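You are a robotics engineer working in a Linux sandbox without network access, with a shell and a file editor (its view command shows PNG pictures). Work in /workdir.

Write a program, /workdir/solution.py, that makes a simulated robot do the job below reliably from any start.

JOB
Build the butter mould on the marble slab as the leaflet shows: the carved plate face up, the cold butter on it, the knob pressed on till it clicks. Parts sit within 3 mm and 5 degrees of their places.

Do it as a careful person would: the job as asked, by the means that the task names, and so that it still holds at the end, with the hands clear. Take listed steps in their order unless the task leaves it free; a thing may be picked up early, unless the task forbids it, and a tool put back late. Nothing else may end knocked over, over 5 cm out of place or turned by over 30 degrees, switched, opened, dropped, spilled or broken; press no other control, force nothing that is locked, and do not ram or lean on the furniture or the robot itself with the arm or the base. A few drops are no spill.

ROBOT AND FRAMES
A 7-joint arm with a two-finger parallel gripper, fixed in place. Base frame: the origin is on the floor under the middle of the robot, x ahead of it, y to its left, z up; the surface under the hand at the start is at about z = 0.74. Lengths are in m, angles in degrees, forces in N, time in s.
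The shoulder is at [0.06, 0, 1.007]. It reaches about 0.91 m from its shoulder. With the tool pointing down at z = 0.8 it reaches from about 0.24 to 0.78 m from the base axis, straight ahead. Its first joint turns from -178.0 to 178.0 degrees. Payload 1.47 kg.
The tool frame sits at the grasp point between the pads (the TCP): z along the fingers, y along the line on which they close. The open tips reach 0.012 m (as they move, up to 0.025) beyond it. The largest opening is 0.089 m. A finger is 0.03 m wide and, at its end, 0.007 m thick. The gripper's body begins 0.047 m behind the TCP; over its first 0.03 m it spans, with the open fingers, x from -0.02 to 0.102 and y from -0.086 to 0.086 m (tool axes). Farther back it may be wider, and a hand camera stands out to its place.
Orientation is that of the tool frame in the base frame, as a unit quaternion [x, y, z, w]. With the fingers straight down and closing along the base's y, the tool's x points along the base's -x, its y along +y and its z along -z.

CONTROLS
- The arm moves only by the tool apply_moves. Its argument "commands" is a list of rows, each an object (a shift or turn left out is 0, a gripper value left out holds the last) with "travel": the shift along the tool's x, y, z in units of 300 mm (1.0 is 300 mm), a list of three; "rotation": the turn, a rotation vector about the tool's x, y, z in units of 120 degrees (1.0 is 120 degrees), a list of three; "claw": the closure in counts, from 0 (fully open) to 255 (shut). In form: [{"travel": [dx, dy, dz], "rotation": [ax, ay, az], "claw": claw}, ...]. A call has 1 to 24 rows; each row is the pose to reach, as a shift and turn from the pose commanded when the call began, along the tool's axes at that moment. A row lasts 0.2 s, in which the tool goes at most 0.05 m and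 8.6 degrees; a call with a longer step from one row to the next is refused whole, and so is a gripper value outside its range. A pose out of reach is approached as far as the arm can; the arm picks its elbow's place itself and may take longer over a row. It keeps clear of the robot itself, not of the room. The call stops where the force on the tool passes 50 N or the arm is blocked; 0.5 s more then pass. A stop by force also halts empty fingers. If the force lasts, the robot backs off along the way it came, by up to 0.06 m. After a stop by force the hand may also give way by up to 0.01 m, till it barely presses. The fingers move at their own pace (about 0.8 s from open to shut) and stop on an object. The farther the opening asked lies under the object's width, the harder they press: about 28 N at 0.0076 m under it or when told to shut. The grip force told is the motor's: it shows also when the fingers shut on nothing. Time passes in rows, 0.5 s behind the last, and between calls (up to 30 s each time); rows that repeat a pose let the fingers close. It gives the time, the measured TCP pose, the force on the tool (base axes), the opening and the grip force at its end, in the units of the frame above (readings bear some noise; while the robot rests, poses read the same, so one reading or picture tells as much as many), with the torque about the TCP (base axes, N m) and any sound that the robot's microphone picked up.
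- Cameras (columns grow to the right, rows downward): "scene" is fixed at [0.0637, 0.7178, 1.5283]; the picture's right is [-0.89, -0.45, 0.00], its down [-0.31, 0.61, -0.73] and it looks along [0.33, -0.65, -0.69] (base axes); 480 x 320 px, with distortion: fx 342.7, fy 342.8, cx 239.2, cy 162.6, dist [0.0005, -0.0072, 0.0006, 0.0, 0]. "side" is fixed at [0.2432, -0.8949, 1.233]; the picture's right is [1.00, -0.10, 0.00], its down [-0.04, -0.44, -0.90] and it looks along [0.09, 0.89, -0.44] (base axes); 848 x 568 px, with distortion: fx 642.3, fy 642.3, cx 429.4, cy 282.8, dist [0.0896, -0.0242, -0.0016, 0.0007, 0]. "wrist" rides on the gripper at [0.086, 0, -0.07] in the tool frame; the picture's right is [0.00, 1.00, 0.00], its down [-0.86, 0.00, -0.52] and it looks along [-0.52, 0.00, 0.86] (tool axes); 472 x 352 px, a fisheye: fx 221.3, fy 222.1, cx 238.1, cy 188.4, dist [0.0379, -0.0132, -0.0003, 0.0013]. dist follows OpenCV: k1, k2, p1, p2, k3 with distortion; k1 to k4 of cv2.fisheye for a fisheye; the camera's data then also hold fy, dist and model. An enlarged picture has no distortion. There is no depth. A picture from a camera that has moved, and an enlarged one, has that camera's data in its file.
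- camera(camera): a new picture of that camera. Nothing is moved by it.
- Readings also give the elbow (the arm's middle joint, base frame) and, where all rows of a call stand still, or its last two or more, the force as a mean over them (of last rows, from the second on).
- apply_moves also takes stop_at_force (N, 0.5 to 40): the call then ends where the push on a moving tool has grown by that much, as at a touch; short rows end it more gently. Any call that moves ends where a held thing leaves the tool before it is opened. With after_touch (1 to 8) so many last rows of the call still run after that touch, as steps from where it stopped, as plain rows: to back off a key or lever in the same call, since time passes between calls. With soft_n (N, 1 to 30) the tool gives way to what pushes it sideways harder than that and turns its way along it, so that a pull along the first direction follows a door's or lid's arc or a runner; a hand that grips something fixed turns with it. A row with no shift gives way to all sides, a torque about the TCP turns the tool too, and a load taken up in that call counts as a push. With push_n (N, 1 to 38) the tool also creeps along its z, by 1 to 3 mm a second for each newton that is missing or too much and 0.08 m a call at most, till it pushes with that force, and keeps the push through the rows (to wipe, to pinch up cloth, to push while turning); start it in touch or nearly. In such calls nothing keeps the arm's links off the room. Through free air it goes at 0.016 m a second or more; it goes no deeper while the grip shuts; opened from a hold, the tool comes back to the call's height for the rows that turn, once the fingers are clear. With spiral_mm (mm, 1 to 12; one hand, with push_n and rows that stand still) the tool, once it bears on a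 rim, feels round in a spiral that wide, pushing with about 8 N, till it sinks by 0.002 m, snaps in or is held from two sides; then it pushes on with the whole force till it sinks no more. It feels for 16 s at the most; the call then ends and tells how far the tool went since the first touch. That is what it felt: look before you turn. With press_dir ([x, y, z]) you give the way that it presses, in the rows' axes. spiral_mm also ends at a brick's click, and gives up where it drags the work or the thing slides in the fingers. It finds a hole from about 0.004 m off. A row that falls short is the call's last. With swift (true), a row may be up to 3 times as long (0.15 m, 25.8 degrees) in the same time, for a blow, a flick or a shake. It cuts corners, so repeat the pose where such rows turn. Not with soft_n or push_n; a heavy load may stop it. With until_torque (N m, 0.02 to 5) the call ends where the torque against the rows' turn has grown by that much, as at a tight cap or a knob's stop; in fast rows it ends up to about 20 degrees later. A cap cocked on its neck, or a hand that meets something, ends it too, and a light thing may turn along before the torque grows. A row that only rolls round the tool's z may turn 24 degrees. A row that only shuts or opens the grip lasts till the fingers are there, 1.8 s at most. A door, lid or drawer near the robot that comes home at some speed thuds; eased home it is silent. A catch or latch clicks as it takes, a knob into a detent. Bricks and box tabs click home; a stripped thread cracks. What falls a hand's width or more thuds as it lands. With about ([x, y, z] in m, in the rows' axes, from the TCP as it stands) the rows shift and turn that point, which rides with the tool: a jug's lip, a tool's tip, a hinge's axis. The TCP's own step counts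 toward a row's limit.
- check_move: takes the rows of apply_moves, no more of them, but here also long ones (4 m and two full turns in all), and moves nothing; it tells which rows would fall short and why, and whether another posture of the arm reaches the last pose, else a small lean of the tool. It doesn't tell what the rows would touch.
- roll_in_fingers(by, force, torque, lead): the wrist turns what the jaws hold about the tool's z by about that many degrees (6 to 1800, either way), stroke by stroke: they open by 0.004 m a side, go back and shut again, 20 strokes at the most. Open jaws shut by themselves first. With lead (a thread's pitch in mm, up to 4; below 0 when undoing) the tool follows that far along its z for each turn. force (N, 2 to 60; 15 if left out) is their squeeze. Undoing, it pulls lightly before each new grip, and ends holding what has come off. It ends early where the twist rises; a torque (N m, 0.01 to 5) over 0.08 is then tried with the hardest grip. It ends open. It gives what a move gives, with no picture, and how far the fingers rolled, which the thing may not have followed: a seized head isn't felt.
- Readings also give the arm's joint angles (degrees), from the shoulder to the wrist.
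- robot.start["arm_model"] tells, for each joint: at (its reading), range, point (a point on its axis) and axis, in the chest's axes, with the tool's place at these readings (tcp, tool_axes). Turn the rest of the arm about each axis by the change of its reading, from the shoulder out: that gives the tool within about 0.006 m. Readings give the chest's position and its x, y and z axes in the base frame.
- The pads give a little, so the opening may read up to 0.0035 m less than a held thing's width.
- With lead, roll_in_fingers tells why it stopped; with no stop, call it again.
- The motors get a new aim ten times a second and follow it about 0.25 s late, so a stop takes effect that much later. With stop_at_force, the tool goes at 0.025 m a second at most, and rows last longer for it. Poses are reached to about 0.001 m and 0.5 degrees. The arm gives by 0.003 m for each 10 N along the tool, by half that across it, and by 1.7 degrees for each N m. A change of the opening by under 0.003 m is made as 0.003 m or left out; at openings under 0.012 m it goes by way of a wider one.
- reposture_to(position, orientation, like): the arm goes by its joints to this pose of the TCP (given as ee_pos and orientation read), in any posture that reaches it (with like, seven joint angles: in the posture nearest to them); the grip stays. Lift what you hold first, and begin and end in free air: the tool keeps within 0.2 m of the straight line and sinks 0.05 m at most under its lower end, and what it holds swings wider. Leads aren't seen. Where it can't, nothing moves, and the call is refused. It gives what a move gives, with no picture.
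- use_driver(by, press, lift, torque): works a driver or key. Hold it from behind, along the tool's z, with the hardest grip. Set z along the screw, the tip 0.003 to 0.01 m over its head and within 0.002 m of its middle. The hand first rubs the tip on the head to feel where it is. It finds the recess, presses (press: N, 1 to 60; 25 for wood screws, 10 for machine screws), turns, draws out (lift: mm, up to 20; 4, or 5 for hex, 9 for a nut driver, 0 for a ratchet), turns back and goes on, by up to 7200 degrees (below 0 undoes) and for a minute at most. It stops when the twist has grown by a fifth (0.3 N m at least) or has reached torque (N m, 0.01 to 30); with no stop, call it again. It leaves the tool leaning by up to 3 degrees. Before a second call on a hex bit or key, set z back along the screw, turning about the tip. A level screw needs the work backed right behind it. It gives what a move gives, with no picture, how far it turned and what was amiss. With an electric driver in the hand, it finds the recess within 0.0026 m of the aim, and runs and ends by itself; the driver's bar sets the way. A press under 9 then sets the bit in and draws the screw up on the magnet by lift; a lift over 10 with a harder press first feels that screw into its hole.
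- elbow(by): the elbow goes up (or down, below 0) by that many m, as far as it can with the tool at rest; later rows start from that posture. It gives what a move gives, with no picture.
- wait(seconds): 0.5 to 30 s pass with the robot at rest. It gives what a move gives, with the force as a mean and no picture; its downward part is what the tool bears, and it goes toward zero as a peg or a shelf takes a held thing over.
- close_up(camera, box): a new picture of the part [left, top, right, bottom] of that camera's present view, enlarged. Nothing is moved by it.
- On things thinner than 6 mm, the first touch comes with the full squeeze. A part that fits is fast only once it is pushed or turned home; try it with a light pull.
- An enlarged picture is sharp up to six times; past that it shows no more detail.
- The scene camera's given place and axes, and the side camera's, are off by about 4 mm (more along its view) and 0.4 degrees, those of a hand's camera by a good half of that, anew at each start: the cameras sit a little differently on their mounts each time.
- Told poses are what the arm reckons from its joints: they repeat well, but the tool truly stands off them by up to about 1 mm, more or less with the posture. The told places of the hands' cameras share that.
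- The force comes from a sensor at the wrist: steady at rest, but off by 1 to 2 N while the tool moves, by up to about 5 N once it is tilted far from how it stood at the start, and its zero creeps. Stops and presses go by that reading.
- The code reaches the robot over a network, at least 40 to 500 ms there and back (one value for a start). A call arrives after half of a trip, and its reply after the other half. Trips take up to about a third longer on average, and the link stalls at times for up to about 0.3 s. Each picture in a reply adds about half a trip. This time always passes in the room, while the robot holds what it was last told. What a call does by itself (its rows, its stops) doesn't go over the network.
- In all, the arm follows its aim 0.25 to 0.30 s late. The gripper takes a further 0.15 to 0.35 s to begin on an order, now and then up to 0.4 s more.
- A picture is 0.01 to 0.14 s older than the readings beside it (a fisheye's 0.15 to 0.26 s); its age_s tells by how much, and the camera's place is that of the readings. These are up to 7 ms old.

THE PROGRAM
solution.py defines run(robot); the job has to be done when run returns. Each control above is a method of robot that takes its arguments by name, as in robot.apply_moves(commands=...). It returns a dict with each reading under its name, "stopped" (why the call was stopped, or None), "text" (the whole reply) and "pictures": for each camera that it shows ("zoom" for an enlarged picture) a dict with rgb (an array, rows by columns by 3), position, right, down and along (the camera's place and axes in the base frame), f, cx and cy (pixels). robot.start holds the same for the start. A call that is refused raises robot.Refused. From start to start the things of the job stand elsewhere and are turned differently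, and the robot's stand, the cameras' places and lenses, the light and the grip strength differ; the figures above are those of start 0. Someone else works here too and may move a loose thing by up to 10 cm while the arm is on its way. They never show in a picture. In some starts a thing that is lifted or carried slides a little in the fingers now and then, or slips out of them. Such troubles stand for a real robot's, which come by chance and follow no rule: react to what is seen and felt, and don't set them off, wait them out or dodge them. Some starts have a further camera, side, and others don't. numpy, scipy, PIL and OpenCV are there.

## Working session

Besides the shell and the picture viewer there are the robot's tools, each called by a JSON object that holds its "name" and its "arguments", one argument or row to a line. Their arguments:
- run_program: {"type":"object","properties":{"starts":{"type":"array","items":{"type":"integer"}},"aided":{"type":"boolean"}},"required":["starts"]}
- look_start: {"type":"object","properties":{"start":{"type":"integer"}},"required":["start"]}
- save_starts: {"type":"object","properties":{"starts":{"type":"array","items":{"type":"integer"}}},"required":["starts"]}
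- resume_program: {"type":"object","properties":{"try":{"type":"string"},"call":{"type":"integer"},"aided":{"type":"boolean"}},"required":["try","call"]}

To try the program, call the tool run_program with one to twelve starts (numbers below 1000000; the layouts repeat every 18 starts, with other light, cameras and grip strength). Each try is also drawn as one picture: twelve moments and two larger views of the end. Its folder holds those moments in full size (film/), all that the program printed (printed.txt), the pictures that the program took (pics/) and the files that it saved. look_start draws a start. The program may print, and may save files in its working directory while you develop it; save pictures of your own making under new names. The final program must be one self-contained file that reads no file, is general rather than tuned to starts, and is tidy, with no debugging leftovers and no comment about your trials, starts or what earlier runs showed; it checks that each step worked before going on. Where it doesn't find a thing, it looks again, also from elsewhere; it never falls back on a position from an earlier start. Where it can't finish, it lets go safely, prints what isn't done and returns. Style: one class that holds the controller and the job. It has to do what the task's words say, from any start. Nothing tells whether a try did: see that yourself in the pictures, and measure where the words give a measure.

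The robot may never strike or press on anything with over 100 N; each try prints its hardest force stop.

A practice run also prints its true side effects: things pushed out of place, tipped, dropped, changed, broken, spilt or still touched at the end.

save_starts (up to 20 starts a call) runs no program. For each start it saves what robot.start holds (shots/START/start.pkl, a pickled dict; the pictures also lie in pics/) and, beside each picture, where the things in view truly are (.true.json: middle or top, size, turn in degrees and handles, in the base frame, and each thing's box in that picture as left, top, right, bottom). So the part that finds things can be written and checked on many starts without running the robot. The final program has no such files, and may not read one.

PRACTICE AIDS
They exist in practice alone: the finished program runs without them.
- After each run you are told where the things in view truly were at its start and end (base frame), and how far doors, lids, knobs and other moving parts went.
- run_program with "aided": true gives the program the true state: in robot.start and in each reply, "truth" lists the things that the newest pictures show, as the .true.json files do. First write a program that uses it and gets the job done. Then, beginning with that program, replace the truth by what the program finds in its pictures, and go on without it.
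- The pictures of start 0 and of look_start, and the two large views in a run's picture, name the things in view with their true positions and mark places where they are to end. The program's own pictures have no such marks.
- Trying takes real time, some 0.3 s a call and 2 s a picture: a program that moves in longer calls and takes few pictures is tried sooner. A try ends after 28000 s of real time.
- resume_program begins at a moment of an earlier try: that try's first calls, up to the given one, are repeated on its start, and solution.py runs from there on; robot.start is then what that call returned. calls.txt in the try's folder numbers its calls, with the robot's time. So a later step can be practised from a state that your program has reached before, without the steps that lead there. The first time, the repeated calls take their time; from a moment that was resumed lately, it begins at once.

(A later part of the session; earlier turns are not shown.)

```bash
cd /workdir; ls; wc -l src/*; cat src/a_head.py src/b_geom.py
```

```text
base.py
data.py
meas.py
o1.txt
o2.txt
off.py
pics
runs
shots
solution.py
src
start0
t1.py
t2.py
t3.py
t4.py
t5.py
truth.pkl
v
   52 src/a_head.py
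  220 src/b_geom.py
  341 src/c_vision.py
  613 total
"""Builds the butter mould on the marble slab in the order of the leaflet.

All things are found in the pictures of the hand camera by fitting edge models to them.
A pose is a 4 x 4 matrix. A thing's frame has its origin in the middle of its underside,
z up, x along its length and y across it, the way in which the fingers close on it.
"""
import itertools
from types import SimpleNamespace

import cv2
import numpy as np
from scipy.spatial.transform import Rotation

MM = 0.001
DEG = np.pi / 180
TABLE_Z = 0.74
SURVEY_Z = 1.15

# Length, width and height of each thing's body, in mm.
SIZE = {"slab": (260, 160, 24), "side": (182, 18, 66), "end": (60, 14, 66),
        "staple": (88, 14, 25), "plate": (102, 50, 12), "butter": (99, 47, 42),
        "block": (102, 50, 24), "knob": (34, 34, 34), "rest": (100, 48, 22),
        "tile": (130, 80, 6), "leaflet": (420, 193, 265)}
LOOSE = {"side": 2, "butter": 1, "block": 1, "end": 2, "plate": 1, "rest": 1, "tile": 1,
         "staple": 2, "knob": 1}
ORDER = ("plate", "butter", "side", "side", "end", "end", "staple", "staple", "block", "knob")
# Colour of each top face against the counter's: log red/green, log green/blue, log green.
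COLOUR = {"slab": (0.19, -0.15, 0.4), "side": (0.35, 0.13, 0.2), "end": (0.39, 0.17, 0.13),
          "staple": (0.43, 0.45, -0.05), "plate": (0.55, 0.2, -0.65), "butter": (0.22, 0.22, 0.5),
          "block": (0.4, 0.2, 0.08), "knob": (0.53, 0.25, -0.5), "rest": (0.58, 0.27, -0.5),
          "tile": (-0.17, -0.39, -0.15), "leaflet": (0.19, -0.12, 0.45)}
GLARE = (0.17, 0.0, 0.65)

# The mould's measures, in mm.
PIN_X, PIN_Y, PIN_HEIGHT = 78.0, 35.0, 18.0
HOLE_X, HOLE_RADIUS = 78.2, 3.7
GROOVE_X, GROOVE_WIDTH, GROOVE_DEPTH = 59.2, 15.4, 5.1
STAPLE_LEG = 16.0
STUD_HEIGHT = 9.0
LEAFLET_RUN = 150.0

STEPS = 12  # samples to each side of an edge
MOUNT_SPREAD = (3 * MM,) * 3 + (0.3 * DEG,) * 3
MIN_RATING, SURE_RATING = 0.3, 0.6


Unfinished = RuntimeError


class ButterMould:
    """The controller and the job."""

    # ------------------------------------------------------------------ poses

    @staticmethod
    def pose(shift=(0, 0, 0), turn=(0, 0, 0)):
        """A pose from a shift (m) and a rotation vector (rad)."""
        pose = np.eye(4)
        pose[:3, :3] = Rotation.from_rotvec(np.asarray(turn, float)).as_matrix()
        pose[:3, 3] = shift
        return pose

    @staticmethod
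    def between(start, end):
        """The shift and rotation vector from one pose to another, in the axes of the first."""
        step = np.linalg.inv(start) @ end
        return np.r_[step[:3, 3], Rotation.from_matrix(step[:3, :3]).as_rotvec()]

    @staticmethod
    def apply(pose, points):
        return np.asarray(points) @ pose[:3, :3].T + pose[:3, 3]

    @staticmethod
    def unit(vectors):
        return vectors / (np.linalg.norm(vectors, axis=-1, keepdims=True) + 1e-12)

    @staticmethod
    def yaw(pose):
        return np.arctan2(-pose[0, 1], pose[1, 1])

    @staticmethod
    def lean(pose):
        return np.arccos(np.clip(pose[2, 2], -1, 1))

    @staticmethod
    def raised(pose, height):
        pose = pose.copy()
        pose[2, 3] += height
        return pose

    def hand_pose(self, position, yaw, tilt=0.0):
        """Fingers down, the camera's side towards yaw, the tips swung that way by tilt."""
        return (self.pose(position, (0, 0, yaw)) @ self.pose(turn=(np.pi, 0, 0))
                @ self.pose(turn=(0, tilt, 0)))

    # ------------------------------------------------------------------ models
    # An edge sample is a row: the point on the axis of the edge's rounding, the tangent, the
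    # normals of its two faces, the rounding's radius, and its weights as outline and as crease.

    def edge(self, start, end, first, second, radius=0.0, crease=1.0, spacing=4.0):
        start, end, first, second = (np.array(v, float) for v in (start, end, first, second))
        length = np.linalg.norm(end - start)
        count = max(2, int(round(length / spacing)))
        margin = min(radius + 0.5, 0.25 * length)
        tangent = (end - start) / length
        along = margin + (np.arange(count) + 0.5) / count * (length - 2 * margin)
        inset = radius * (first + second) / (1 + first @ second)
        return [[*(start + s * tangent - inset), *tangent, *first, *second, radius, 1.0, crease]
                for s in along]

    def prism(self, outline, bottom, top, radius, crease=1.0, spacing=4.0):
        """The edges of an upright prism with an anticlockwise outline."""
        rows = []
        for before, start, end in zip(np.roll(outline, 1, 0), outline, np.roll(outline, -1, 0)):
            incoming, outgoing = self.unit(start - before), self.unit(end - start)
            outward = (outgoing[1], -outgoing[0], 0)
            rows += self.edge((*start, top), (*end, top), outward, (0, 0, 1), radius, crease, spacing)
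            rows += self.edge((*start, bottom), (*end, bottom), outward, (0, 0, -1), radius,
                              crease, 2 * spacing)
            if incoming[0] * outgoing[1] - incoming[1] * outgoing[0] > 0:
                rows += self.edge((*start, bottom), (*start, top), (incoming[1], -incoming[0], 0),
                                  outward, radius, 0.5 * crease, 1.5 * spacing)
        return rows

    def ring(self, centre, ring_radius, first, second, radius=0.0, crease=1.0, count=12):
        """A level circular edge; its faces' normals are given as slopes in degrees."""
        rows = []
        for angle in (np.arange(count) + 0.5) * 2 * np.pi / count:
            out = np.array([np.cos(angle), np.sin(angle), 0])
            normals = [out * np.cos(s * DEG) + (0, 0, np.sin(s * DEG)) for s in (first, second)]
            rows.append([*(centre + ring_radius * out), -out[1], out[0], 0, *normals[0],
                         *normals[1], radius, 1.0, crease])
        return rows

    def shaft(self, x, y, bottom, top, radius, count=5):
        """The outline of an upright cylinder."""
        return [[x, y, z, 0, 0, 1, a, 0, 0, 0, b, 0, radius, 1.0, 0.0]
                for a, b in itertools.product((-1, 1), repeat=2)
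                for z in bottom + (np.arange(count) + 0.5) / count * (top - bottom)]

    def pin(self, x, y, bottom, height, radius):
        shoulder = bottom + height - 2.0
        return (self.shaft(x, y, bottom, shoulder, radius, int(height / 2))
                + self.ring((x, y, bottom), radius, -90, 0)
                + self.ring((x, y, shoulder), radius, 0, 37, crease=0.0)
                + self.ring((x, y, bottom + height), radius - 1.5, 37, 90, crease=0.0))

    def build_model(self, kind):
        """Edge samples, boxes (lowest and highest corner) that fill the thing and its bulk."""
        length, width, height = SIZE[kind]
        x, y = length / 2, width / 2
        outline = np.array([(-x, -y), (x, -y), (x, y), (-x, y)])
        boxes = [((-x, -y, 0), (x, y, height))]
        bulk = list(boxes)
        if kind == "side":
            near, far = GROOVE_X - GROOVE_WIDTH / 2, GROOVE_X + GROOVE_WIDTH / 2
            floor = GROOVE_DEPTH - y
            notches = [point for a, b in ((-far, -near), (near, far))
                       for point in ((a, -y), (a, floor), (b, floor), (b, -y))]
            rows = self.prism(np.vstack([outline[:1], notches, outline[1:]]), 0, height, 0.0)
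            for hole in (-HOLE_X, HOLE_X):
                rows += self.ring((hole, 0, height), HOLE_RADIUS, 90, 90)
            boxes = [((-x, floor, 0), (x, y, height))]
            boxes += [((a, -y, 0), (b, y, height)) for a, b in ((-x, -far), (-near, near), (far, x))]
        elif kind == "slab":
            rows = self.prism(outline, 0, height, 2.5, 0.2, 10.0)
            for a, b in itertools.product((-PIN_X, PIN_X), (-PIN_Y, PIN_Y)):
                rows += self.pin(a, b, height, PIN_HEIGHT, 3.0)
                bulk.append(((a - 3, b - 3, 0), (a + 3, b + 3, height + PIN_HEIGHT)))
        elif kind == "staple":
            rows = self.prism(outline, STAPLE_LEG, height, 1.0, 0.3, 2.5)
            boxes = [((-x, -y, STAPLE_LEG), (x, y, height))]
            for leg in (-PIN_Y, PIN_Y):
                rows += self.shaft(leg, 0, 2, STAPLE_LEG, 3.0)
                boxes.append(((leg - 2, -2, 0), (leg + 2, 2, STAPLE_LEG)))
        elif kind == "knob":
            rows = (self.ring((0, 0, 28), 11, 0, 90, 6.0, 0.0, 36)
                    + self.ring((0, 0, 23), 12, -90, 0, 5.0, 0.0, 36)
                    + self.shaft(0, 0, 23, 28, 17.0, 3) + self.shaft(0, 0, 0, 11, 11.0)
                    + self.ring((0, 0, 0), 11, -90, 0, count=16))
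            boxes = [((-7, -7, 0), (7, 7, 33)), ((-14, -8, 19), (14, 8, 32)),
                     ((-8, -14, 19), (8, 14, 32))]
        elif kind == "leaflet":
            corners = np.array([(-x, -y, 5), (x, -y, 5), (x, LEAFLET_RUN - y, height),
                                (-x, LEAFLET_RUN - y, height)])
            face = self.unit(np.array([0, 5 - height, LEAFLET_RUN]))
            rows = [row for a, b in zip(corners, np.roll(corners, -1, 0))
                    for row in self.edge(a, b, face, face, spacing=12.0)]
            boxes = [((-x, LEAFLET_RUN * k / 16 - y, 0), (x, y, height * k / 16)) for k in range(1, 16)]
            bulk = [((-x - 5, LEAFLET_RUN * (k - 1.5) / 16 - y, 0), (x + 5, y, 5 + height * k / 16))
                    for k in range(1, 17)]
        else:
            radius, crease = {"butter": (2.0, 0.3), "rest": (2.0, 0.3)}.get(kind, (0.4, 1.0))
            rows = self.prism(outline, 0, height, radius, crease, 3.0)
            if kind == "block":
                rows += self.pin(0, 0, height, STUD_HEIGHT, 3.5)
                bulk.append(((-3.5, -3.5, 0), (3.5, 3.5, height + STUD_HEIGHT)))
        rows = np.array(rows, float)
        return SimpleNamespace(
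            points=rows[:, :3] * MM, tangents=rows[:, 3:6], first=rows[:, 6:9], second=rows[:, 9:12],
            radii=rows[:, 12] * MM, outline=rows[:, 13], crease=rows[:, 14],
            boxes=np.array(boxes, float) * MM, bulk=np.array(bulk, float) * MM,
            size=np.array(SIZE[kind]) * MM)

    def build_mould(self):
        """One model of the slab with the parts on it, in the slab's frame."""
        members = [(self.models["slab"], np.eye(4))]
        members += [(self.models[part.kind], part.seat) for part in self.built]
        mould = SimpleNamespace(size=self.models["slab"].size)
        mould.points = np.vstack([self.apply(seat, model.points) for model, seat in members])
        for name in ("tangents", "first", "second"):
            setattr(mould, name, np.vstack([getattr(model, name) @ seat[:3, :3].T for model, seat in members]))
        for name in ("radii", "outline", "crease"):
            setattr(mould, name, np.concatenate([getattr(model, name) for model, _ in members]))
        for name in ("boxes", "bulk"):
            setattr(mould, name, np.vstack([np.sort(self.apply(seat, getattr(model, name)), axis=1)
                                            for model, seat in members]))
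        self.models["mould"] = mould

    @staticmethod
    def tip_depth(opening):
        """How far the fingertips reach beyond the TCP; the fingers swing on 55 mm links."""
        return np.sqrt(0.055 ** 2 - (opening / 2 - 0.009) ** 2) - 0.0298

    def hand_boxes(self, opening):
        """Boxes in the tool frame that hold the fingers and the gripper's body."""
        tip, half = self.tip_depth(opening) / MM, opening / 2 / MM
        finger = [((-15.5, half, tip - 14), (15.5, half + 8, tip)),
                  ((-16, half, tip - 30), (16, half + 11, tip - 14)),
                  ((-16, half, tip - 42), (16, half + 18, tip - 30)),
                  ((-17, half, tip - 56), (17, half + 33, tip - 42)),
                  ((-20, min(half, 10), -100), (20, max(half + 42, 62), tip - 56))]
        mirrored = [((a[0], -b[1], a[2]), (b[0], -a[1], b[2])) for a, b in finger]
        return np.array(finger + mirrored + [((-38, -55, -150), (38, 55, -47))]) * MM

    @staticmethod
    def skin(boxes, spacing):
        """Points on the faces of boxes."""
        points = []
        for low, high in boxes:
            axes = [np.linspace(a, b, 2 + int((b - a) / spacing)) for a, b in zip(low, high)]
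            grid = np.stack(np.meshgrid(*axes), axis=-1).reshape(-1, 3)
            points.append(grid[(np.isclose(grid, low) | np.isclose(grid, high)).any(1)])
        return np.vstack(points)

    def hand_points(self, opening):
        """Points in the tool frame on the fingers, and points on the rest of the hand."""
        key = round(opening / MM)
        if key not in self.hand_skins:
            boxes = self.hand_boxes(key * MM)
            body = np.array([((-20, -50, -77), (104, 50, -47)), ((-42, -62, -150), (108, 62, -77)),
                             ((-60, -60, -320), (60, 60, -150))]) * MM
            self.hand_skins[key] = (self.skin(boxes[[0, 1, 2, 3, 5, 6, 7, 8]], 6 * MM),
                                    np.vstack([self.skin([*boxes[[4, 9]], body[0]], 13 * MM),
                                               self.skin(body[1:], 30 * MM)]))
        return self.hand_skins[key]

    def gap(self, points, things):
        """The least distance from points in the base frame to things; below 0 inside one."""
        least = 0.1
        for thing in things:
            boxes = self.models[thing.kind].bulk
            local = self.apply(np.linalg.inv(thing.pose), points)
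            local = local[((local > boxes[:, 0].min(0) - least) & (local < boxes[:, 1].max(0) + least)).all(1)]
            if len(local):
                beyond = np.maximum(boxes[:, 0] - local[:, None], local[:, None] - boxes[:, 1])
                distance = np.linalg.norm(np.maximum(beyond, 0), axis=-1) + np.minimum(beyond.max(-1), 0)
                least = min(least, distance.min())
                if least <= 0:
                    break
        return least
```

```bash
cd /workdir; cat src/c_vision.py
```

```text
    # ------------------------------------------------------------------ pictures

    def make_view(self, picture):
        """A picture with its camera, the hand as it stood, and colours against the counter's."""
        rgb = picture["rgb"].astype(np.float32)
        sample = rgb[::3, ::3].reshape(-1, 3)
        green = sample[(sample[:, 1] > 1.05 * sample[:, 0]) & (sample[:, 1] > 1.06 * sample[:, 2])
                       & (sample[:, 1] > 40)]
        if len(green) > 0.15 * len(sample) and "dist" in picture:
            self.counter_colour = np.median(green, axis=0)
        told = np.eye(4)
        axes = np.array([picture[name] for name in ("right", "down", "along")]).T
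        told[:3, :3] = Rotation.from_matrix(axes).as_matrix()
        told[:3, 3] = picture["position"]
        red, green, blue = cv2.split(np.log((rgb + 4) / (self.counter_colour + 4)).astype(np.float32))
        colours = cv2.merge([red - green, green - blue, green])
        red, green, blue = cv2.split(np.log(rgb / self.counter_colour + 0.5).astype(np.float32))
        features = cv2.merge([2.5 * (red - green), 1.5 * (green - blue), (red + green + blue) / 3])
        return SimpleNamespace(picture=picture, told=told, tool=self.tool, opening=self.opening,
                               colours=colours, features=features)

    def camera_pose(self, view):
        return view.told @ self.mount_fix

    @staticmethod
    def pixels(lens, points):
        """Pixels of points that are given in the camera's frame."""
        off_axis = np.hypot(points[..., 0], points[..., 1]) + 1e-12
        angle = np.arctan2(off_axis, points[..., 2])
        if lens.get("model") == "fisheye":
            radius = angle * np.polyval([*lens["dist"][::-1], 1], angle ** 2)
        else:
            radius = np.tan(np.minimum(angle, 1.5))
        scale = radius / off_axis
        return np.stack([lens["cx"] + lens["f"] * scale * points[..., 0],
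                         lens["cy"] + lens.get("fy", lens["f"]) * scale * points[..., 1]], axis=-1)

    def project(self, view, points):
        """Pixels of points in the base frame, and which of them lie in the picture."""
        local = self.apply(np.linalg.inv(self.camera_pose(view)), points)
        pixels = self.pixels(view.picture, local)
        rows, columns = view.features.shape[:2]
        inside = ((self.unit(local)[..., 2] > 0.5) & (pixels > 2).all(-1)
                  & (pixels < (columns - 3, rows - 3)).all(-1))
        return pixels.astype(np.float32), inside

    def hidden(self, points, eye, pose, boxes, grow):
        """Which points lie behind the boxes of a thing, seen from the eye."""
        inverse = np.linalg.inv(pose)
        eye = self.apply(inverse, eye)
        rays = (self.apply(inverse, points) - eye)[:, None] + 1e-12
        low, high = (boxes[:, 0] - grow - eye) / rays, (boxes[:, 1] + grow - eye) / rays
        enter, leave = np.minimum(low, high).max(-1), np.maximum(low, high).min(-1)
        return ((enter < leave) & (leave > 0) & (enter < 0.995)).any(-1)

    def in_sight(self, view, points, others):
        """Which points neither the hand nor the other things cover."""
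        eye = self.camera_pose(view)[:3, 3]
        seen = ~self.hidden(points, eye, view.tool, self.hand_boxes(view.opening), 1.5 * MM)
        for other in others:
            seen &= ~self.hidden(points, eye, other.pose, self.models[other.kind].boxes, 0.0)
        return seen

    # ------------------------------------------------------------------ fitting

    def edge_profiles(self, kind, pose, view, others, reach):
        """The edge strength across each visible edge sample, within reach (m) of it.

        Also gives how a shift and turn of the thing, and of the camera on its mount,
        move each sample across its edge, and the size of a pixel there.
        """
        model, camera = self.models[kind], self.camera_pose(view)
        to_eye = self.unit(self.apply(np.linalg.inv(pose), camera[:3, 3]) - model.points)
        facing = np.stack([(model.first * to_eye).sum(1), (model.second * to_eye).sum(1)])
        both = facing.min(0) > 0
        middle = self.unit(model.first + model.second)
        grazing = self.unit(np.cross(model.tangents, to_eye))
        grazing *= np.sign((grazing * middle).sum(1))[:, None]
        local = model.points + model.radii[:, None] * np.where(both[:, None], middle, grazing)
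        weights = np.where(both, model.crease, model.outline) * (facing.max(0) > 0)
        weights *= np.abs((model.tangents * to_eye).sum(1)) < 0.985
        points = self.apply(pose, local)
        keep = np.flatnonzero((weights > 0) & self.project(view, points)[1])
        keep = keep[self.in_sight(view, points[keep], others)
                    & ~self.hidden(points[keep], camera[:3, 3], pose, model.boxes, -1.0 * MM)]
        if len(keep) == 0:
            return None
        local, relative = local[keep], np.linalg.inv(camera) @ pose
        seen = self.apply(relative, local)
        pixels = self.pixels(view.picture, seen)
        slope = np.stack([self.pixels(view.picture, seen + 1e-5 * axis) - pixels
                          for axis in np.eye(3)], axis=-1) / 1e-5
        along = self.unit(np.einsum("nij,nj->ni", slope, model.tangents[keep] @ relative[:3, :3].T))
        across = along[:, ::-1] * (1, -1)
        normal = np.einsum("ni,nij->nj", across, slope)
        pixel = 1 / np.linalg.norm(normal, axis=1)
        normal = self.unit(normal)
        own = normal @ relative[:3, :3]
        jacobian = np.hstack([own, np.cross(local, own), -normal, -np.cross(seen, normal)])

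        offsets = np.arange(-STEPS - 1, STEPS + 2) * reach / STEPS
        blur = max(0.6, 0.8 * reach / STEPS / np.median(pixel))
        image = cv2.GaussianBlur(view.features, (0, 0), blur)
        line = pixels[:, None] + across[:, None] * (offsets / pixel[:, None])[..., None]
        profile = sum(cv2.remap(image, (line + tap * along[:, None]).astype(np.float32), None,
                                cv2.INTER_CUBIC, borderMode=cv2.BORDER_REPLICATE)
                      for tap in (-1.5, 0, 1.5)) / 3
        gradient = np.linalg.norm(profile[:, 2:] - profile[:, :-2], axis=-1)
        contrast = gradient * (pixel * np.hypot(blur, 0.8) * 1.25 * STEPS / reach)[:, None]
        return contrast, jacobian, weights[keep], pixel

    def gather(self, kind, pose, views, others, reach):
        found = [self.edge_profiles(kind, pose, view, others, reach) for view in views]
        found = [f for f in found if f is not None]
        return [np.concatenate(column) for column in zip(*found)] if found else None

    @staticmethod
    def nearest_edges(contrast, reach, width):
        """The offset (m) and strength of the best edge of each profile, nearer ones preferred."""
        left, centre, right = contrast[:, :-2], contrast[:, 1:-1], contrast[:, 2:]
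        steps = np.arange(-STEPS + 1, STEPS)
        strength = np.where((centre >= left) & (centre > right), centre / (centre + 0.15), 0)
        best = (strength * np.exp(-0.5 * (steps * reach / STEPS / width[:, None]) ** 2)).argmax(1)
        rows = np.arange(len(best))
        left, centre, right = left[rows, best], centre[rows, best], right[rows, best]
        fraction = np.clip(0.5 * (right - left) / (2 * centre - left - right + 1e-9), -0.5, 0.5)
        return (steps[best] + fraction) * reach / STEPS, strength[rows, best]

    def fit(self, kind, guess, views, spread, others=(), reach=5 * MM, fit_mount=False):
        """The pose near a guess that best explains the edges in the views.

        spread tells how far the guess may be off, along and about its axes (mm and degrees).
        The result's support is the share of the visible edges that the pictures show.
        """
        spread = np.array(spread) * np.repeat([MM, DEG], 3)
        lever = self.models[kind].size[[2, 0, 0]] / 2
        limit = np.minimum(2 * spread, np.r_[[reach] * 3, 0.8 * reach / lever])
        pose, result = guess, SimpleNamespace(kind=kind, pose=guess, support=0.0, samples=0)
        found = self.gather(kind, pose, views, others, 1.5 * reach)
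        if found is None:
            return result
        contrast, jacobian, weights, pixel = found
        some = np.arange(0, len(weights), 1 + len(weights) // 500)
        merit = weights[some, None] * contrast[some] / (contrast[some] + 0.15)
        step = np.zeros(6)
        for scale in (1.0, 0.4, 0.15):
            trials = step + self.trials * limit * scale
            columns = np.rint(trials @ jacobian[some, :6].T * STEPS / (1.5 * reach)).astype(int)
            score = merit[np.arange(len(some)), np.clip(columns + STEPS, 0, 2 * STEPS)].mean(1)
            step = trials[(score - 0.004 * ((trials / spread) ** 2).sum(1)).argmax()]
        pose = pose @ self.pose(step[:3], step[3:])

        grain = max(np.median(pixel), 0.15 * MM)
        for window in (max(0.3 * reach, 2 * grain), max(0.15 * reach, 1.5 * grain),
                       1.5 * grain, 1.5 * grain):
            found = self.gather(kind, pose, views, others, 3 * window)
            if found is None:
                return result
            contrast, jacobian, weights, pixel = found
            width = window * np.maximum(pixel, 0.15 * MM) / grain
            offsets, strength = self.nearest_edges(contrast, 3 * window, width)
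            free = 12 if fit_mount else 6
            prior = np.r_[spread, MOUNT_SPREAD][:free] ** -2.0
            away = np.r_[self.between(guess, pose), self.between(np.eye(4), self.mount_fix)][:free]
            jacobian, step = jacobian[:, :free], np.zeros(free)
            for _ in range(4):
                misses = (offsets - jacobian @ step) / (0.6 * width)
                trust = weights * strength ** 2 / (1 + misses ** 2) ** 2 / (2 * pixel + 0.3 * MM) ** 2
                step = np.linalg.solve(jacobian.T * trust @ jacobian + np.diag(prior),
                                       jacobian.T @ (trust * offsets) - prior * away)
            pose = pose @ self.pose(step[:3], step[3:6])
            if fit_mount:
                self.mount_fix = self.mount_fix @ self.pose(step[6:9], step[9:])
        misses = (offsets - jacobian @ step) / (0.6 * pixel + 0.35 * MM)
        shown = np.clip((strength - 0.2) / 0.3, 0, 1) * np.exp(-0.5 * misses ** 2)
        result.pose, result.samples = pose, len(weights)
        result.support = float(weights @ shown / (weights.sum() + 5))
        return result

    # ------------------------------------------------------------------ finding things

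    @staticmethod
    def likeness(colours, kind):
        """How well colours suit a thing's top face, from 0 to 1. Brass may also glare."""
        def near(colour, tolerance):
            return np.exp(-0.5 * (((colours - colour) / tolerance) ** 2).sum(-1))
        if kind == "staple":
            return np.maximum(near(COLOUR[kind], (0.12, 0.25, 0.5)), near(GLARE, (0.08, 0.25, 0.2)))
        return near(COLOUR[kind], (0.11, 0.14, 0.33))

    def evidence(self, views, grid, judge):
        """The mean over the views of a judgement of the colour at each point of a grid."""
        total, seen = np.zeros(grid.shape[:2]), np.zeros(grid.shape[:2])
        coarse = grid[::4, ::4]
        for view in views:
            pixels, inside = self.project(view, grid)
            free = self.in_sight(view, coarse.reshape(-1, 3), ()).reshape(coarse.shape[:2])
            inside &= np.kron(free, np.ones((4, 4), bool))[:grid.shape[0], :grid.shape[1]]
            total += inside * judge(cv2.remap(view.colours, pixels, None, cv2.INTER_LINEAR))
            seen += inside
        return (total / (seen + 0.2)).astype(np.float32)

    @staticmethod
    def grid(low, high, cell, height):
        xs, ys = np.arange(low[0], high[0], cell), np.arange(low[1], high[1], cell)
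        return np.stack([*np.meshgrid(xs, ys), np.full((len(ys), len(xs)), TABLE_Z + height)], -1)

    def find_counter(self, views):
        """The outline of the counter's green top, as far as the views show it."""
        grid = self.grid((-1, -1), (1, 1), 0.01, 0.0)
        green = self.evidence(views, grid, lambda c: (np.abs(c) < (0.09, 0.14, 0.7)).all(-1)) > 0.45
        _, labels, stats, _ = cv2.connectedComponentsWithStats(
            cv2.morphologyEx(green.astype(np.uint8), cv2.MORPH_OPEN, np.ones((3, 3), np.uint8)))
        if len(stats) < 2:
            raise Unfinished("the counter is not in view")
        points = grid[labels == 1 + stats[1:, cv2.CC_STAT_AREA].argmax()][:, :2]
        return cv2.convexHull(points.astype(np.float32))[:, 0]

    def on_counter(self, points, margin=0.0):
        sides = self.unit(np.roll(self.counter, -1, 0) - self.counter)
        inward = sides[:, ::-1] * (-1, 1)
        return (points[..., :2] @ inward.T - (self.counter * inward).sum(1)).min(-1) > margin

    def candidates(self, kind, views, low, high, count, known):
        """Poses between two corners on the counter where the views show a fitting top face."""
        length, width, height = self.models[kind].size
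        cell = 4 * MM if length > 0.2 else 2 * MM
        if kind == "leaflet":
            width, height = 0.03, 0.02
        grid = self.grid(low, high, cell, height)
        evidence = self.evidence(views, grid, lambda colours: self.likeness(colours, kind))
        free = self.on_counter(grid)
        for other in known:
            if other.kind != "tile":
                local = np.abs(self.apply(np.linalg.inv(other.pose), grid))
                free &= (local[..., :2] > self.models[other.kind].size[:2] / 2).any(-1)
        evidence *= free

        border = 4 * cell
        half = int((np.hypot(length, width) / 2 + 2 * border) / cell)
        across, up = np.meshgrid(*[np.arange(-half, half + 1) * cell] * 2)
        yaws = np.arange(0, 360 if kind == "leaflet" else 180, 4 if length > 0.15 else 6) * DEG
        scores = []
        for yaw in yaws[:1] if kind == "knob" else yaws:
            x, y = across * np.cos(yaw) + up * np.sin(yaw), up * np.cos(yaw) - across * np.sin(yaw)
            outside = np.maximum(np.abs(x) - length / 2, np.abs(y) - width / 2)
            if kind == "knob":
                outside = np.hypot(x, y) - length / 2
            face, rim = outside < 0, (outside > 0) & (outside < border)
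            if kind == "leaflet":
                rim &= y < width / 2
            ends = rim & (np.abs(x) > length / 2) & (np.abs(y) < width / 2)
            kernel = face / face.sum() - 0.6 * rim / rim.sum() - 0.3 * ends / max(ends.sum(), 1)
            scores.append(cv2.filter2D(evidence, -1, kernel.astype(np.float32),
                                       borderType=cv2.BORDER_CONSTANT))
        best, best_yaw = np.max(scores, axis=0), yaws[np.argmax(scores, axis=0)]
        poses = []
        while len(poses) < count and best.max() > 0.08:
            row, column = np.unravel_index(best.argmax(), best.shape)
            pose = self.pose((*grid[row, column, :2], TABLE_Z), (0, 0, best_yaw[row, column]))
            local = self.apply(np.linalg.inv(pose), grid)
            best[(np.abs(local[..., 0]) < length / 2 + cell) & (np.abs(local[..., 1]) < width / 2 + 3 * cell)] = 0
            if kind == "leaflet":
                pose = pose @ self.pose((0, (self.models[kind].size[1] - width) / 2, 0))
            poses.append(pose)
        return poses

    def face_colours(self, thing, views):
        """The colours at spots on a thing's top face: views by spots by channels."""
        size = self.models[thing.kind].size
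        spots = np.array([(x, y, 1) for x in np.linspace(-0.33, 0.33, 15)
                          for y in np.linspace(-0.22, 0.22, 7)]) * size
        if thing.kind == "leaflet":
            spots = np.array([(x, -0.5 + z * LEAFLET_RUN * MM / size[1], z + 0.02) for x in np.linspace(-0.48, 0.48, 15)
                              for z in np.linspace(0.02, 0.1, 7)]) * size
        spots, colours = self.apply(thing.pose, spots), []
        for view in views:
            pixels, inside = self.project(view, spots)
            inside &= self.in_sight(view, spots, ())
            if inside.mean() > 0.5:
                seen = cv2.remap(view.colours, pixels[None], None, cv2.INTER_LINEAR)[0]
                colours.append(np.where(inside[:, None], seen, np.nan))
        return np.array(colours).reshape(-1, len(spots), 3)

    def rate(self, thing, views):
        """How surely a fitted thing is there, by its edges, its colour and the plate's carving."""
        colours = self.face_colours(thing, views)
        if len(colours) == 0:
            return 0.0
        suits = np.percentile(np.nanmean(self.likeness(colours, thing.kind), axis=1), 70)
        rating = thing.support * min(1.0, suits / 0.45)
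        if thing.kind in ("plate", "rest"):
            lightness = colours[..., 2].reshape(len(colours), 15, 7)
            carved = np.nanmean(np.abs(np.diff(lightness, axis=1))) > 0.08
            rating *= 1.0 if carved == (thing.kind == "plate") else 0.4
        return rating

    def fit_loose(self, kind, guess, views, others=(), reach=5 * MM):
        """Fits a thing that stands on the counter, or partly on another thing."""
        spread = (10, 10, 4, 6, 6, 8) if kind in ("butter", "staple") else (10, 10, 1.5, 0.3, 0.3, 8)
        if kind == "knob":
            spread = (10, 10, 1.0, 0.3, 0.3, 0.1)
        guesses = [guess, guess @ self.pose(turn=(0, 0, np.pi))] if kind == "side" else [guess]
        fits = [self.fit(kind, g, views, spread, others, reach) for g in guesses]
        thing = max(fits, key=lambda f: f.support)
        thing.rating = self.rate(thing, views)
        return thing

    def overlap(self, thing, other):
        """Whether two things would take up the same room."""
        for a, b in ((thing, other), (other, thing)):
            points = np.array(list(itertools.product((-0.35, -0.17, 0, 0.17, 0.35), (-0.2, 0, 0.2), (0.5, 0.8))))
            if a.kind != "leaflet":
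                local = self.apply(np.linalg.inv(b.pose) @ a.pose, points * self.models[a.kind].size)
                boxes = self.models[b.kind].boxes
                if ((local[:, None] > boxes[:, 0]) & (local[:, None] < boxes[:, 1])).all(-1).any():
                    return True
        return False

    def detect(self, wanted, views, low, high, known=()):
        """The best-rated things of the wanted kinds and numbers between two corners."""
        def choose(least):
            chosen = []
            for thing in sorted(fits, key=lambda f: -f.rating):
                if (thing.rating > least
                        and sum(c.kind == thing.kind for c in chosen) < wanted[thing.kind]
                        and not any(self.overlap(thing, other) for other in [*chosen, *known])):
                    chosen.append(thing)
            return chosen

        fits = []
        for kind, count in wanted.items():
            sure = [*known, *choose(SURE_RATING if kind != "staple" else MIN_RATING)]
            reach = 12 * MM if kind == "leaflet" else 5 * MM
            for guess in self.candidates(kind, views, low, high, count + 2, sure):
                apart = [other for other in sure if other.kind != "tile"]
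                thing = self.fit_loose(kind, guess, views, apart, reach)
                fits.append(self.fit_loose(kind, thing.pose, views, apart, 0.6 * reach))
        self.all_fits = fits
        return choose(MIN_RATING)
```

```bash
cd /workdir; cat base.py off.py data.py t3.py
```

```text
import numpy as np, pickle, time
from scipy.spatial.transform import Rotation as Rot
def down(yaw, tilt=0.0):
    c,s=np.cos(np.radians(yaw)),np.sin(np.radians(yaw))
    R=np.array([[c,s,0],[s,-c,0],[0,0,-1.]])
    return R@Rot.from_euler('y',tilt,degrees=True).as_matrix()
class Base:
    def __init__(s,robot):
        s.r=robot; s.last=robot.start; s.log=[]; s.claw=0
    def note(s,tag,res):
        s.last=res if 'ee_pos' in res else s.last
        s.log.append((tag,{k:v for k,v in res.items()}, {k:v for k,v in s.last.items() if k!='pictures'}))
        return res
    @property
    def p(s): return np.array(s.last['ee_pos'])
    @property
    def R(s): return Rot.from_quat(s.last['orientation']).as_matrix()
    def goto(s,p,R=None,claw=None,step=0.045,hold=0,**kw):
        p=np.array(p,float); R=s.R if R is None else R
        for _ in range(5):
            d=s.R.T@(p-s.p); w=Rot.from_matrix(s.R.T@R).as_rotvec(degrees=True)
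            n=int(max(1,np.ceil(np.linalg.norm(d)/step),np.ceil(np.linalg.norm(w)/8)))
            rows=[]
            for i in range(1,min(n,24)+1):
                row=dict(travel=list(d*i/n/.3),rotation=list(w*i/n/120))
                if claw is not None: row['claw']=claw
                rows.append(row)
            rows+= [rows[-1]]*min(hold,24-len(rows))
            res=s.note('move',s.r.apply_moves(commands=rows,**kw))
            if n<=24 or res['stopped']: break
        return res
    def grip(s,c):
        return s.note('grip',s.r.apply_moves(commands=[dict(claw=c)]))
    def zoom(s,box,cam='wrist',tag='zoom'):
        return s.note(tag,s.r.close_up(camera=cam,box=[int(b) for b in box]))['pictures']['zoom']
    def save(s):
        pickle.dump(s.log,open('log.pkl','wb'))
    def brief(s,tag=''):
        l=s.last
        print(tag,l['t'],l['ee_pos'],l['orientation'],'F',l['contact_force'],'w',l['width'],l['finger_force'],l['joint angles'],l['stopped'])
    def setup(s):
        w=s.r.start['pictures']['wrist']; s.lens=w
        s.cR=s.R.T@np.array([w['right'],w['down'],w['along']]).T; s.cp=s.R.T@(w['position']-s.p)
    def fish(s,P):
        Q=(np.atleast_2d(P)-(s.p+s.R@s.cp))@(s.R@s.cR)
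        r=np.hypot(Q[:,0],Q[:,1]); th=np.arctan2(r,Q[:,2]); k=s.lens['dist']
        td=th*(1+k[0]*th**2+k[1]*th**4+k[2]*th**6+k[3]*th**8)
        return np.c_[s.lens['cx']+s.lens['f']*td*Q[:,0]/r, s.lens['cy']+s.lens['fy']*td*Q[:,1]/r]
    def zoom_at(s,P,m=4,tag='zoom'):
        u=s.fish(P); lo=np.maximum(u.min(0)-m,0); hi=np.minimum(u.max(0)+m,[472,352])
        return s.zoom([lo[0],lo[1],hi[0],hi[1]],tag=tag)
def corners(t):
    R=Rot.from_euler('z',t['yaw'],degrees=True).as_matrix()
    return np.array([[a,b,c] for a in(-.5,.5) for b in(-.5,.5) for c in (-.5,.5)])*t['size']@R.T+t['centre']
def fk(m,q):
    R=np.eye(3); t=np.zeros(3); ax=[]; pt=[]
    for a,p,d in zip(np.array(m['axis']),np.array(m['point']),np.radians(np.array(q)-m['at'])):
        ax.append(R@a); pt.append(R@p+t)
        Q=Rot.from_rotvec(a/np.linalg.norm(a)*d).as_matrix()
        t=R@(p-Q@p)+t; R=R@Q
    return R@m['tcp']+t, R@np.array(m['tool_axes']).T, np.array(ax), np.array(pt)
def ik(m,chest,p,R):
    p=np.array(p)-chest
    az=np.degrees(np.arctan2(p[1],p[0]-0.06)); yaw=np.degrees(np.arctan2(R[1,1],R[0,1]))+90
    q=np.array([az,10,0,110,0,60,(az-yaw+180)%360-180.])
    free=[0,1,3,4,5,6]
    for _ in range(60):
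        x,Q,ax,pt=fk(m,q)
        e=np.r_[p-x,0.2*Rot.from_matrix(R@Q.T).as_rotvec()]
        if np.linalg.norm(e)<2e-4: return q
        J=np.c_[np.cross(ax,x-pt),0.2*ax].T[:,free]
        d=np.degrees(J.T@np.linalg.solve(J@J.T+1e-4*np.eye(6),e))
        q[free]+=d*min(1,20/np.abs(d).max())
    return None
import numpy as np, cv2, pickle, glob
from scipy.spatial.transform import Rotation
src=''.join(open(f).read() for f in sorted(glob.glob('/workdir/src/[a-y]_*.py')))
exec(compile(src,'all','exec'))
NAME={'marble slab':'slab','grooved side':'side','end board':'end','brass staple':'staple','carved plate':'plate','cold butter':'butter','pressing block':'block','wooden knob':'knob','leaflet':'leaflet','butter tile':'tile','staple rest':'rest'}
def mk():
    b=ButterMould.__new__(ButterMould)
    b.models={k:b.build_model(k) for k in SIZE}; b.mount_fix=np.eye(4); b.counter_colour=np.array([105,122,98.],np.float32)
    b.trials=np.vstack([np.zeros(6),np.random.default_rng(0).uniform(-1,1,(1500,6))])
    return b
def view(b,pic,l):
    T=np.eye(4); T[:3,:3]=Rotation.from_quat(l['orientation']).as_matrix(); T[:3,3]=l['ee_pos']
    b.tool=T; b.opening=l['width']; return b.make_view(pic)
def tpose(b,t):
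    k=NAME[t['name']]; yaw=t['yaw']+(90 if k in('end','staple') else 0)
    return k,b.pose([*t['centre'][:2],t['centre'][2]-t['size'][2]/2],[0,0,np.radians(yaw)])
def draw(b,v,things,sc=1,others=()):
    im=cv2.resize(v.picture['rgb'][...,::-1].copy(),None,fx=sc,fy=sc,interpolation=cv2.INTER_CUBIC)
    for t in things:
        model=b.models[t.kind]; camera=b.camera_pose(v); pose=t.pose
        to_eye=b.unit(b.apply(np.linalg.inv(pose),camera[:3,3])-model.points)
        facing=np.stack([(model.first*to_eye).sum(1),(model.second*to_eye).sum(1)]); both=facing.min(0)>0
        middle=b.unit(model.first+model.second); g=b.unit(np.cross(model.tangents,to_eye)); g*=np.sign((g*middle).sum(1))[:,None]
        P=b.apply(pose,model.points+model.radii[:,None]*np.where(both[:,None],middle,g))
        w=np.where(both,model.crease,model.outline)*(facing.max(0)>0)
        u,ok=b.project(v,P); ok&=(w>0)&b.in_sight(v,P,[o for o in list(things)+list(others) if o is not t])&~b.hidden(P,camera[:3,3],pose,model.boxes,-.001)
        for p in u[ok]: cv2.circle(im,tuple(int(x) for x in ((p+.5)*sc-.5)*16),12,(255,0,255),-1,cv2.LINE_AA,4)
    return im
import pickle,json,glob,numpy as np
def truth(layout):
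    T={}
    def add(ts):
        for t in ts:
            key=[k for k in T if k[0]==t['name'] and np.linalg.norm(np.array(k[1])-t['centre'])<0.01]
            if not key: T[(t['name'],tuple(t['centre']))]=t
    for c in ('scene','side','wrist'): add(json.load(open(f'/workdir/shots/{layout}/pics/000_{c}.true.json'))['things'])
    for tag,r,l in pickle.load(open(glob.glob(f'/workdir/runs/00[78]_start{36+layout}/log.pkl')[0],'rb')):
        add(r.get('truth',[]))
    return list(T.values())
def survey(layout):
    L=pickle.load(open(glob.glob(f'/workdir/runs/00[78]_start{36+layout}/log.pkl')[0],'rb'))
    return [(r['pictures']['wrist'],l) for t,r,l in L if t=='raw'], L[-1][1]
if __name__=='__main__':
    TT={i:truth(i) for i in range(18)}
    pickle.dump(TT,open('truth.pkl','wb'))
    for i in TT: print(i,len(TT[i]),[ (t['centre'][:2],t['yaw']) for t in TT[i] if t['name']=='leaflet'],end='; ')
from off import *
import data,sys,time
TT=pickle.load(open('truth.pkl','rb'))
for i in map(int,sys.argv[1:]):
    b=mk(); V,_=data.survey(i); views=[view(b,p,l) for p,l in V]
    t0=time.time()
    b.counter=b.find_counter(views); lo,hi=b.counter.min(0),b.counter.max(0); F=b.detect({'slab':1,'leaflet':1},views,lo,hi)
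    sl=[f for f in F if f.kind=='slab'][0]
    for _ in range(2): sl.pose=b.fit('slab',b.pose([*sl.pose[:2,3],.74],[0,0,b.yaw(sl.pose)]),views,(10,10,.3,.1,.1,3),fit_mount=True).pose
    F+=b.detect(LOOSE,views,lo,hi,F)
    out=[]; true=[]
    for t in TT[i]:
        k,P=tpose(b,t); c=[f for f in F if f.kind==k]
        cen=lambda f:b.apply(f.pose,[0,0,t['size'][2]/2])
        f=min(c,key=lambda f:np.linalg.norm(cen(f)-t['centre'])) if c else None
        if f is None or np.linalg.norm(cen(f)-t['centre'])>0.02: out.append(f'**{k} MISSED'); continue
        true.append(f)
        e=(cen(f)-t['centre'])*1000; dy=(np.degrees(b.yaw(f.pose)-b.yaw(P))+(180 if k=='side' else 90))%(360 if k=='side' else 180)-(180 if k=='side' else 90)
        if k=='knob': dy=0
        out.append(f"{k[:4]} {f.rating:.2f}"+(f"[{e.round(0)} {dy:.0f}]" if np.abs(e).max()>5 or abs(dy)>3 else ''))
    false=sorted([f for f in b.all_fits if not any(g.kind==f.kind and np.linalg.norm(g.pose[:2,3]-f.pose[:2,3])<0.03 for g in true)],key=lambda f:-f.rating)[:2]
    print(i,f'{time.time()-t0:.0f}s',' '.join(out),'| false',[(f.kind,round(float(f.rating),2)) for f in false],flush=True)
    cv2.imwrite('v/a.png',np.hstack([draw(b,views[j],F,2) for j in (2,4)]))
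```

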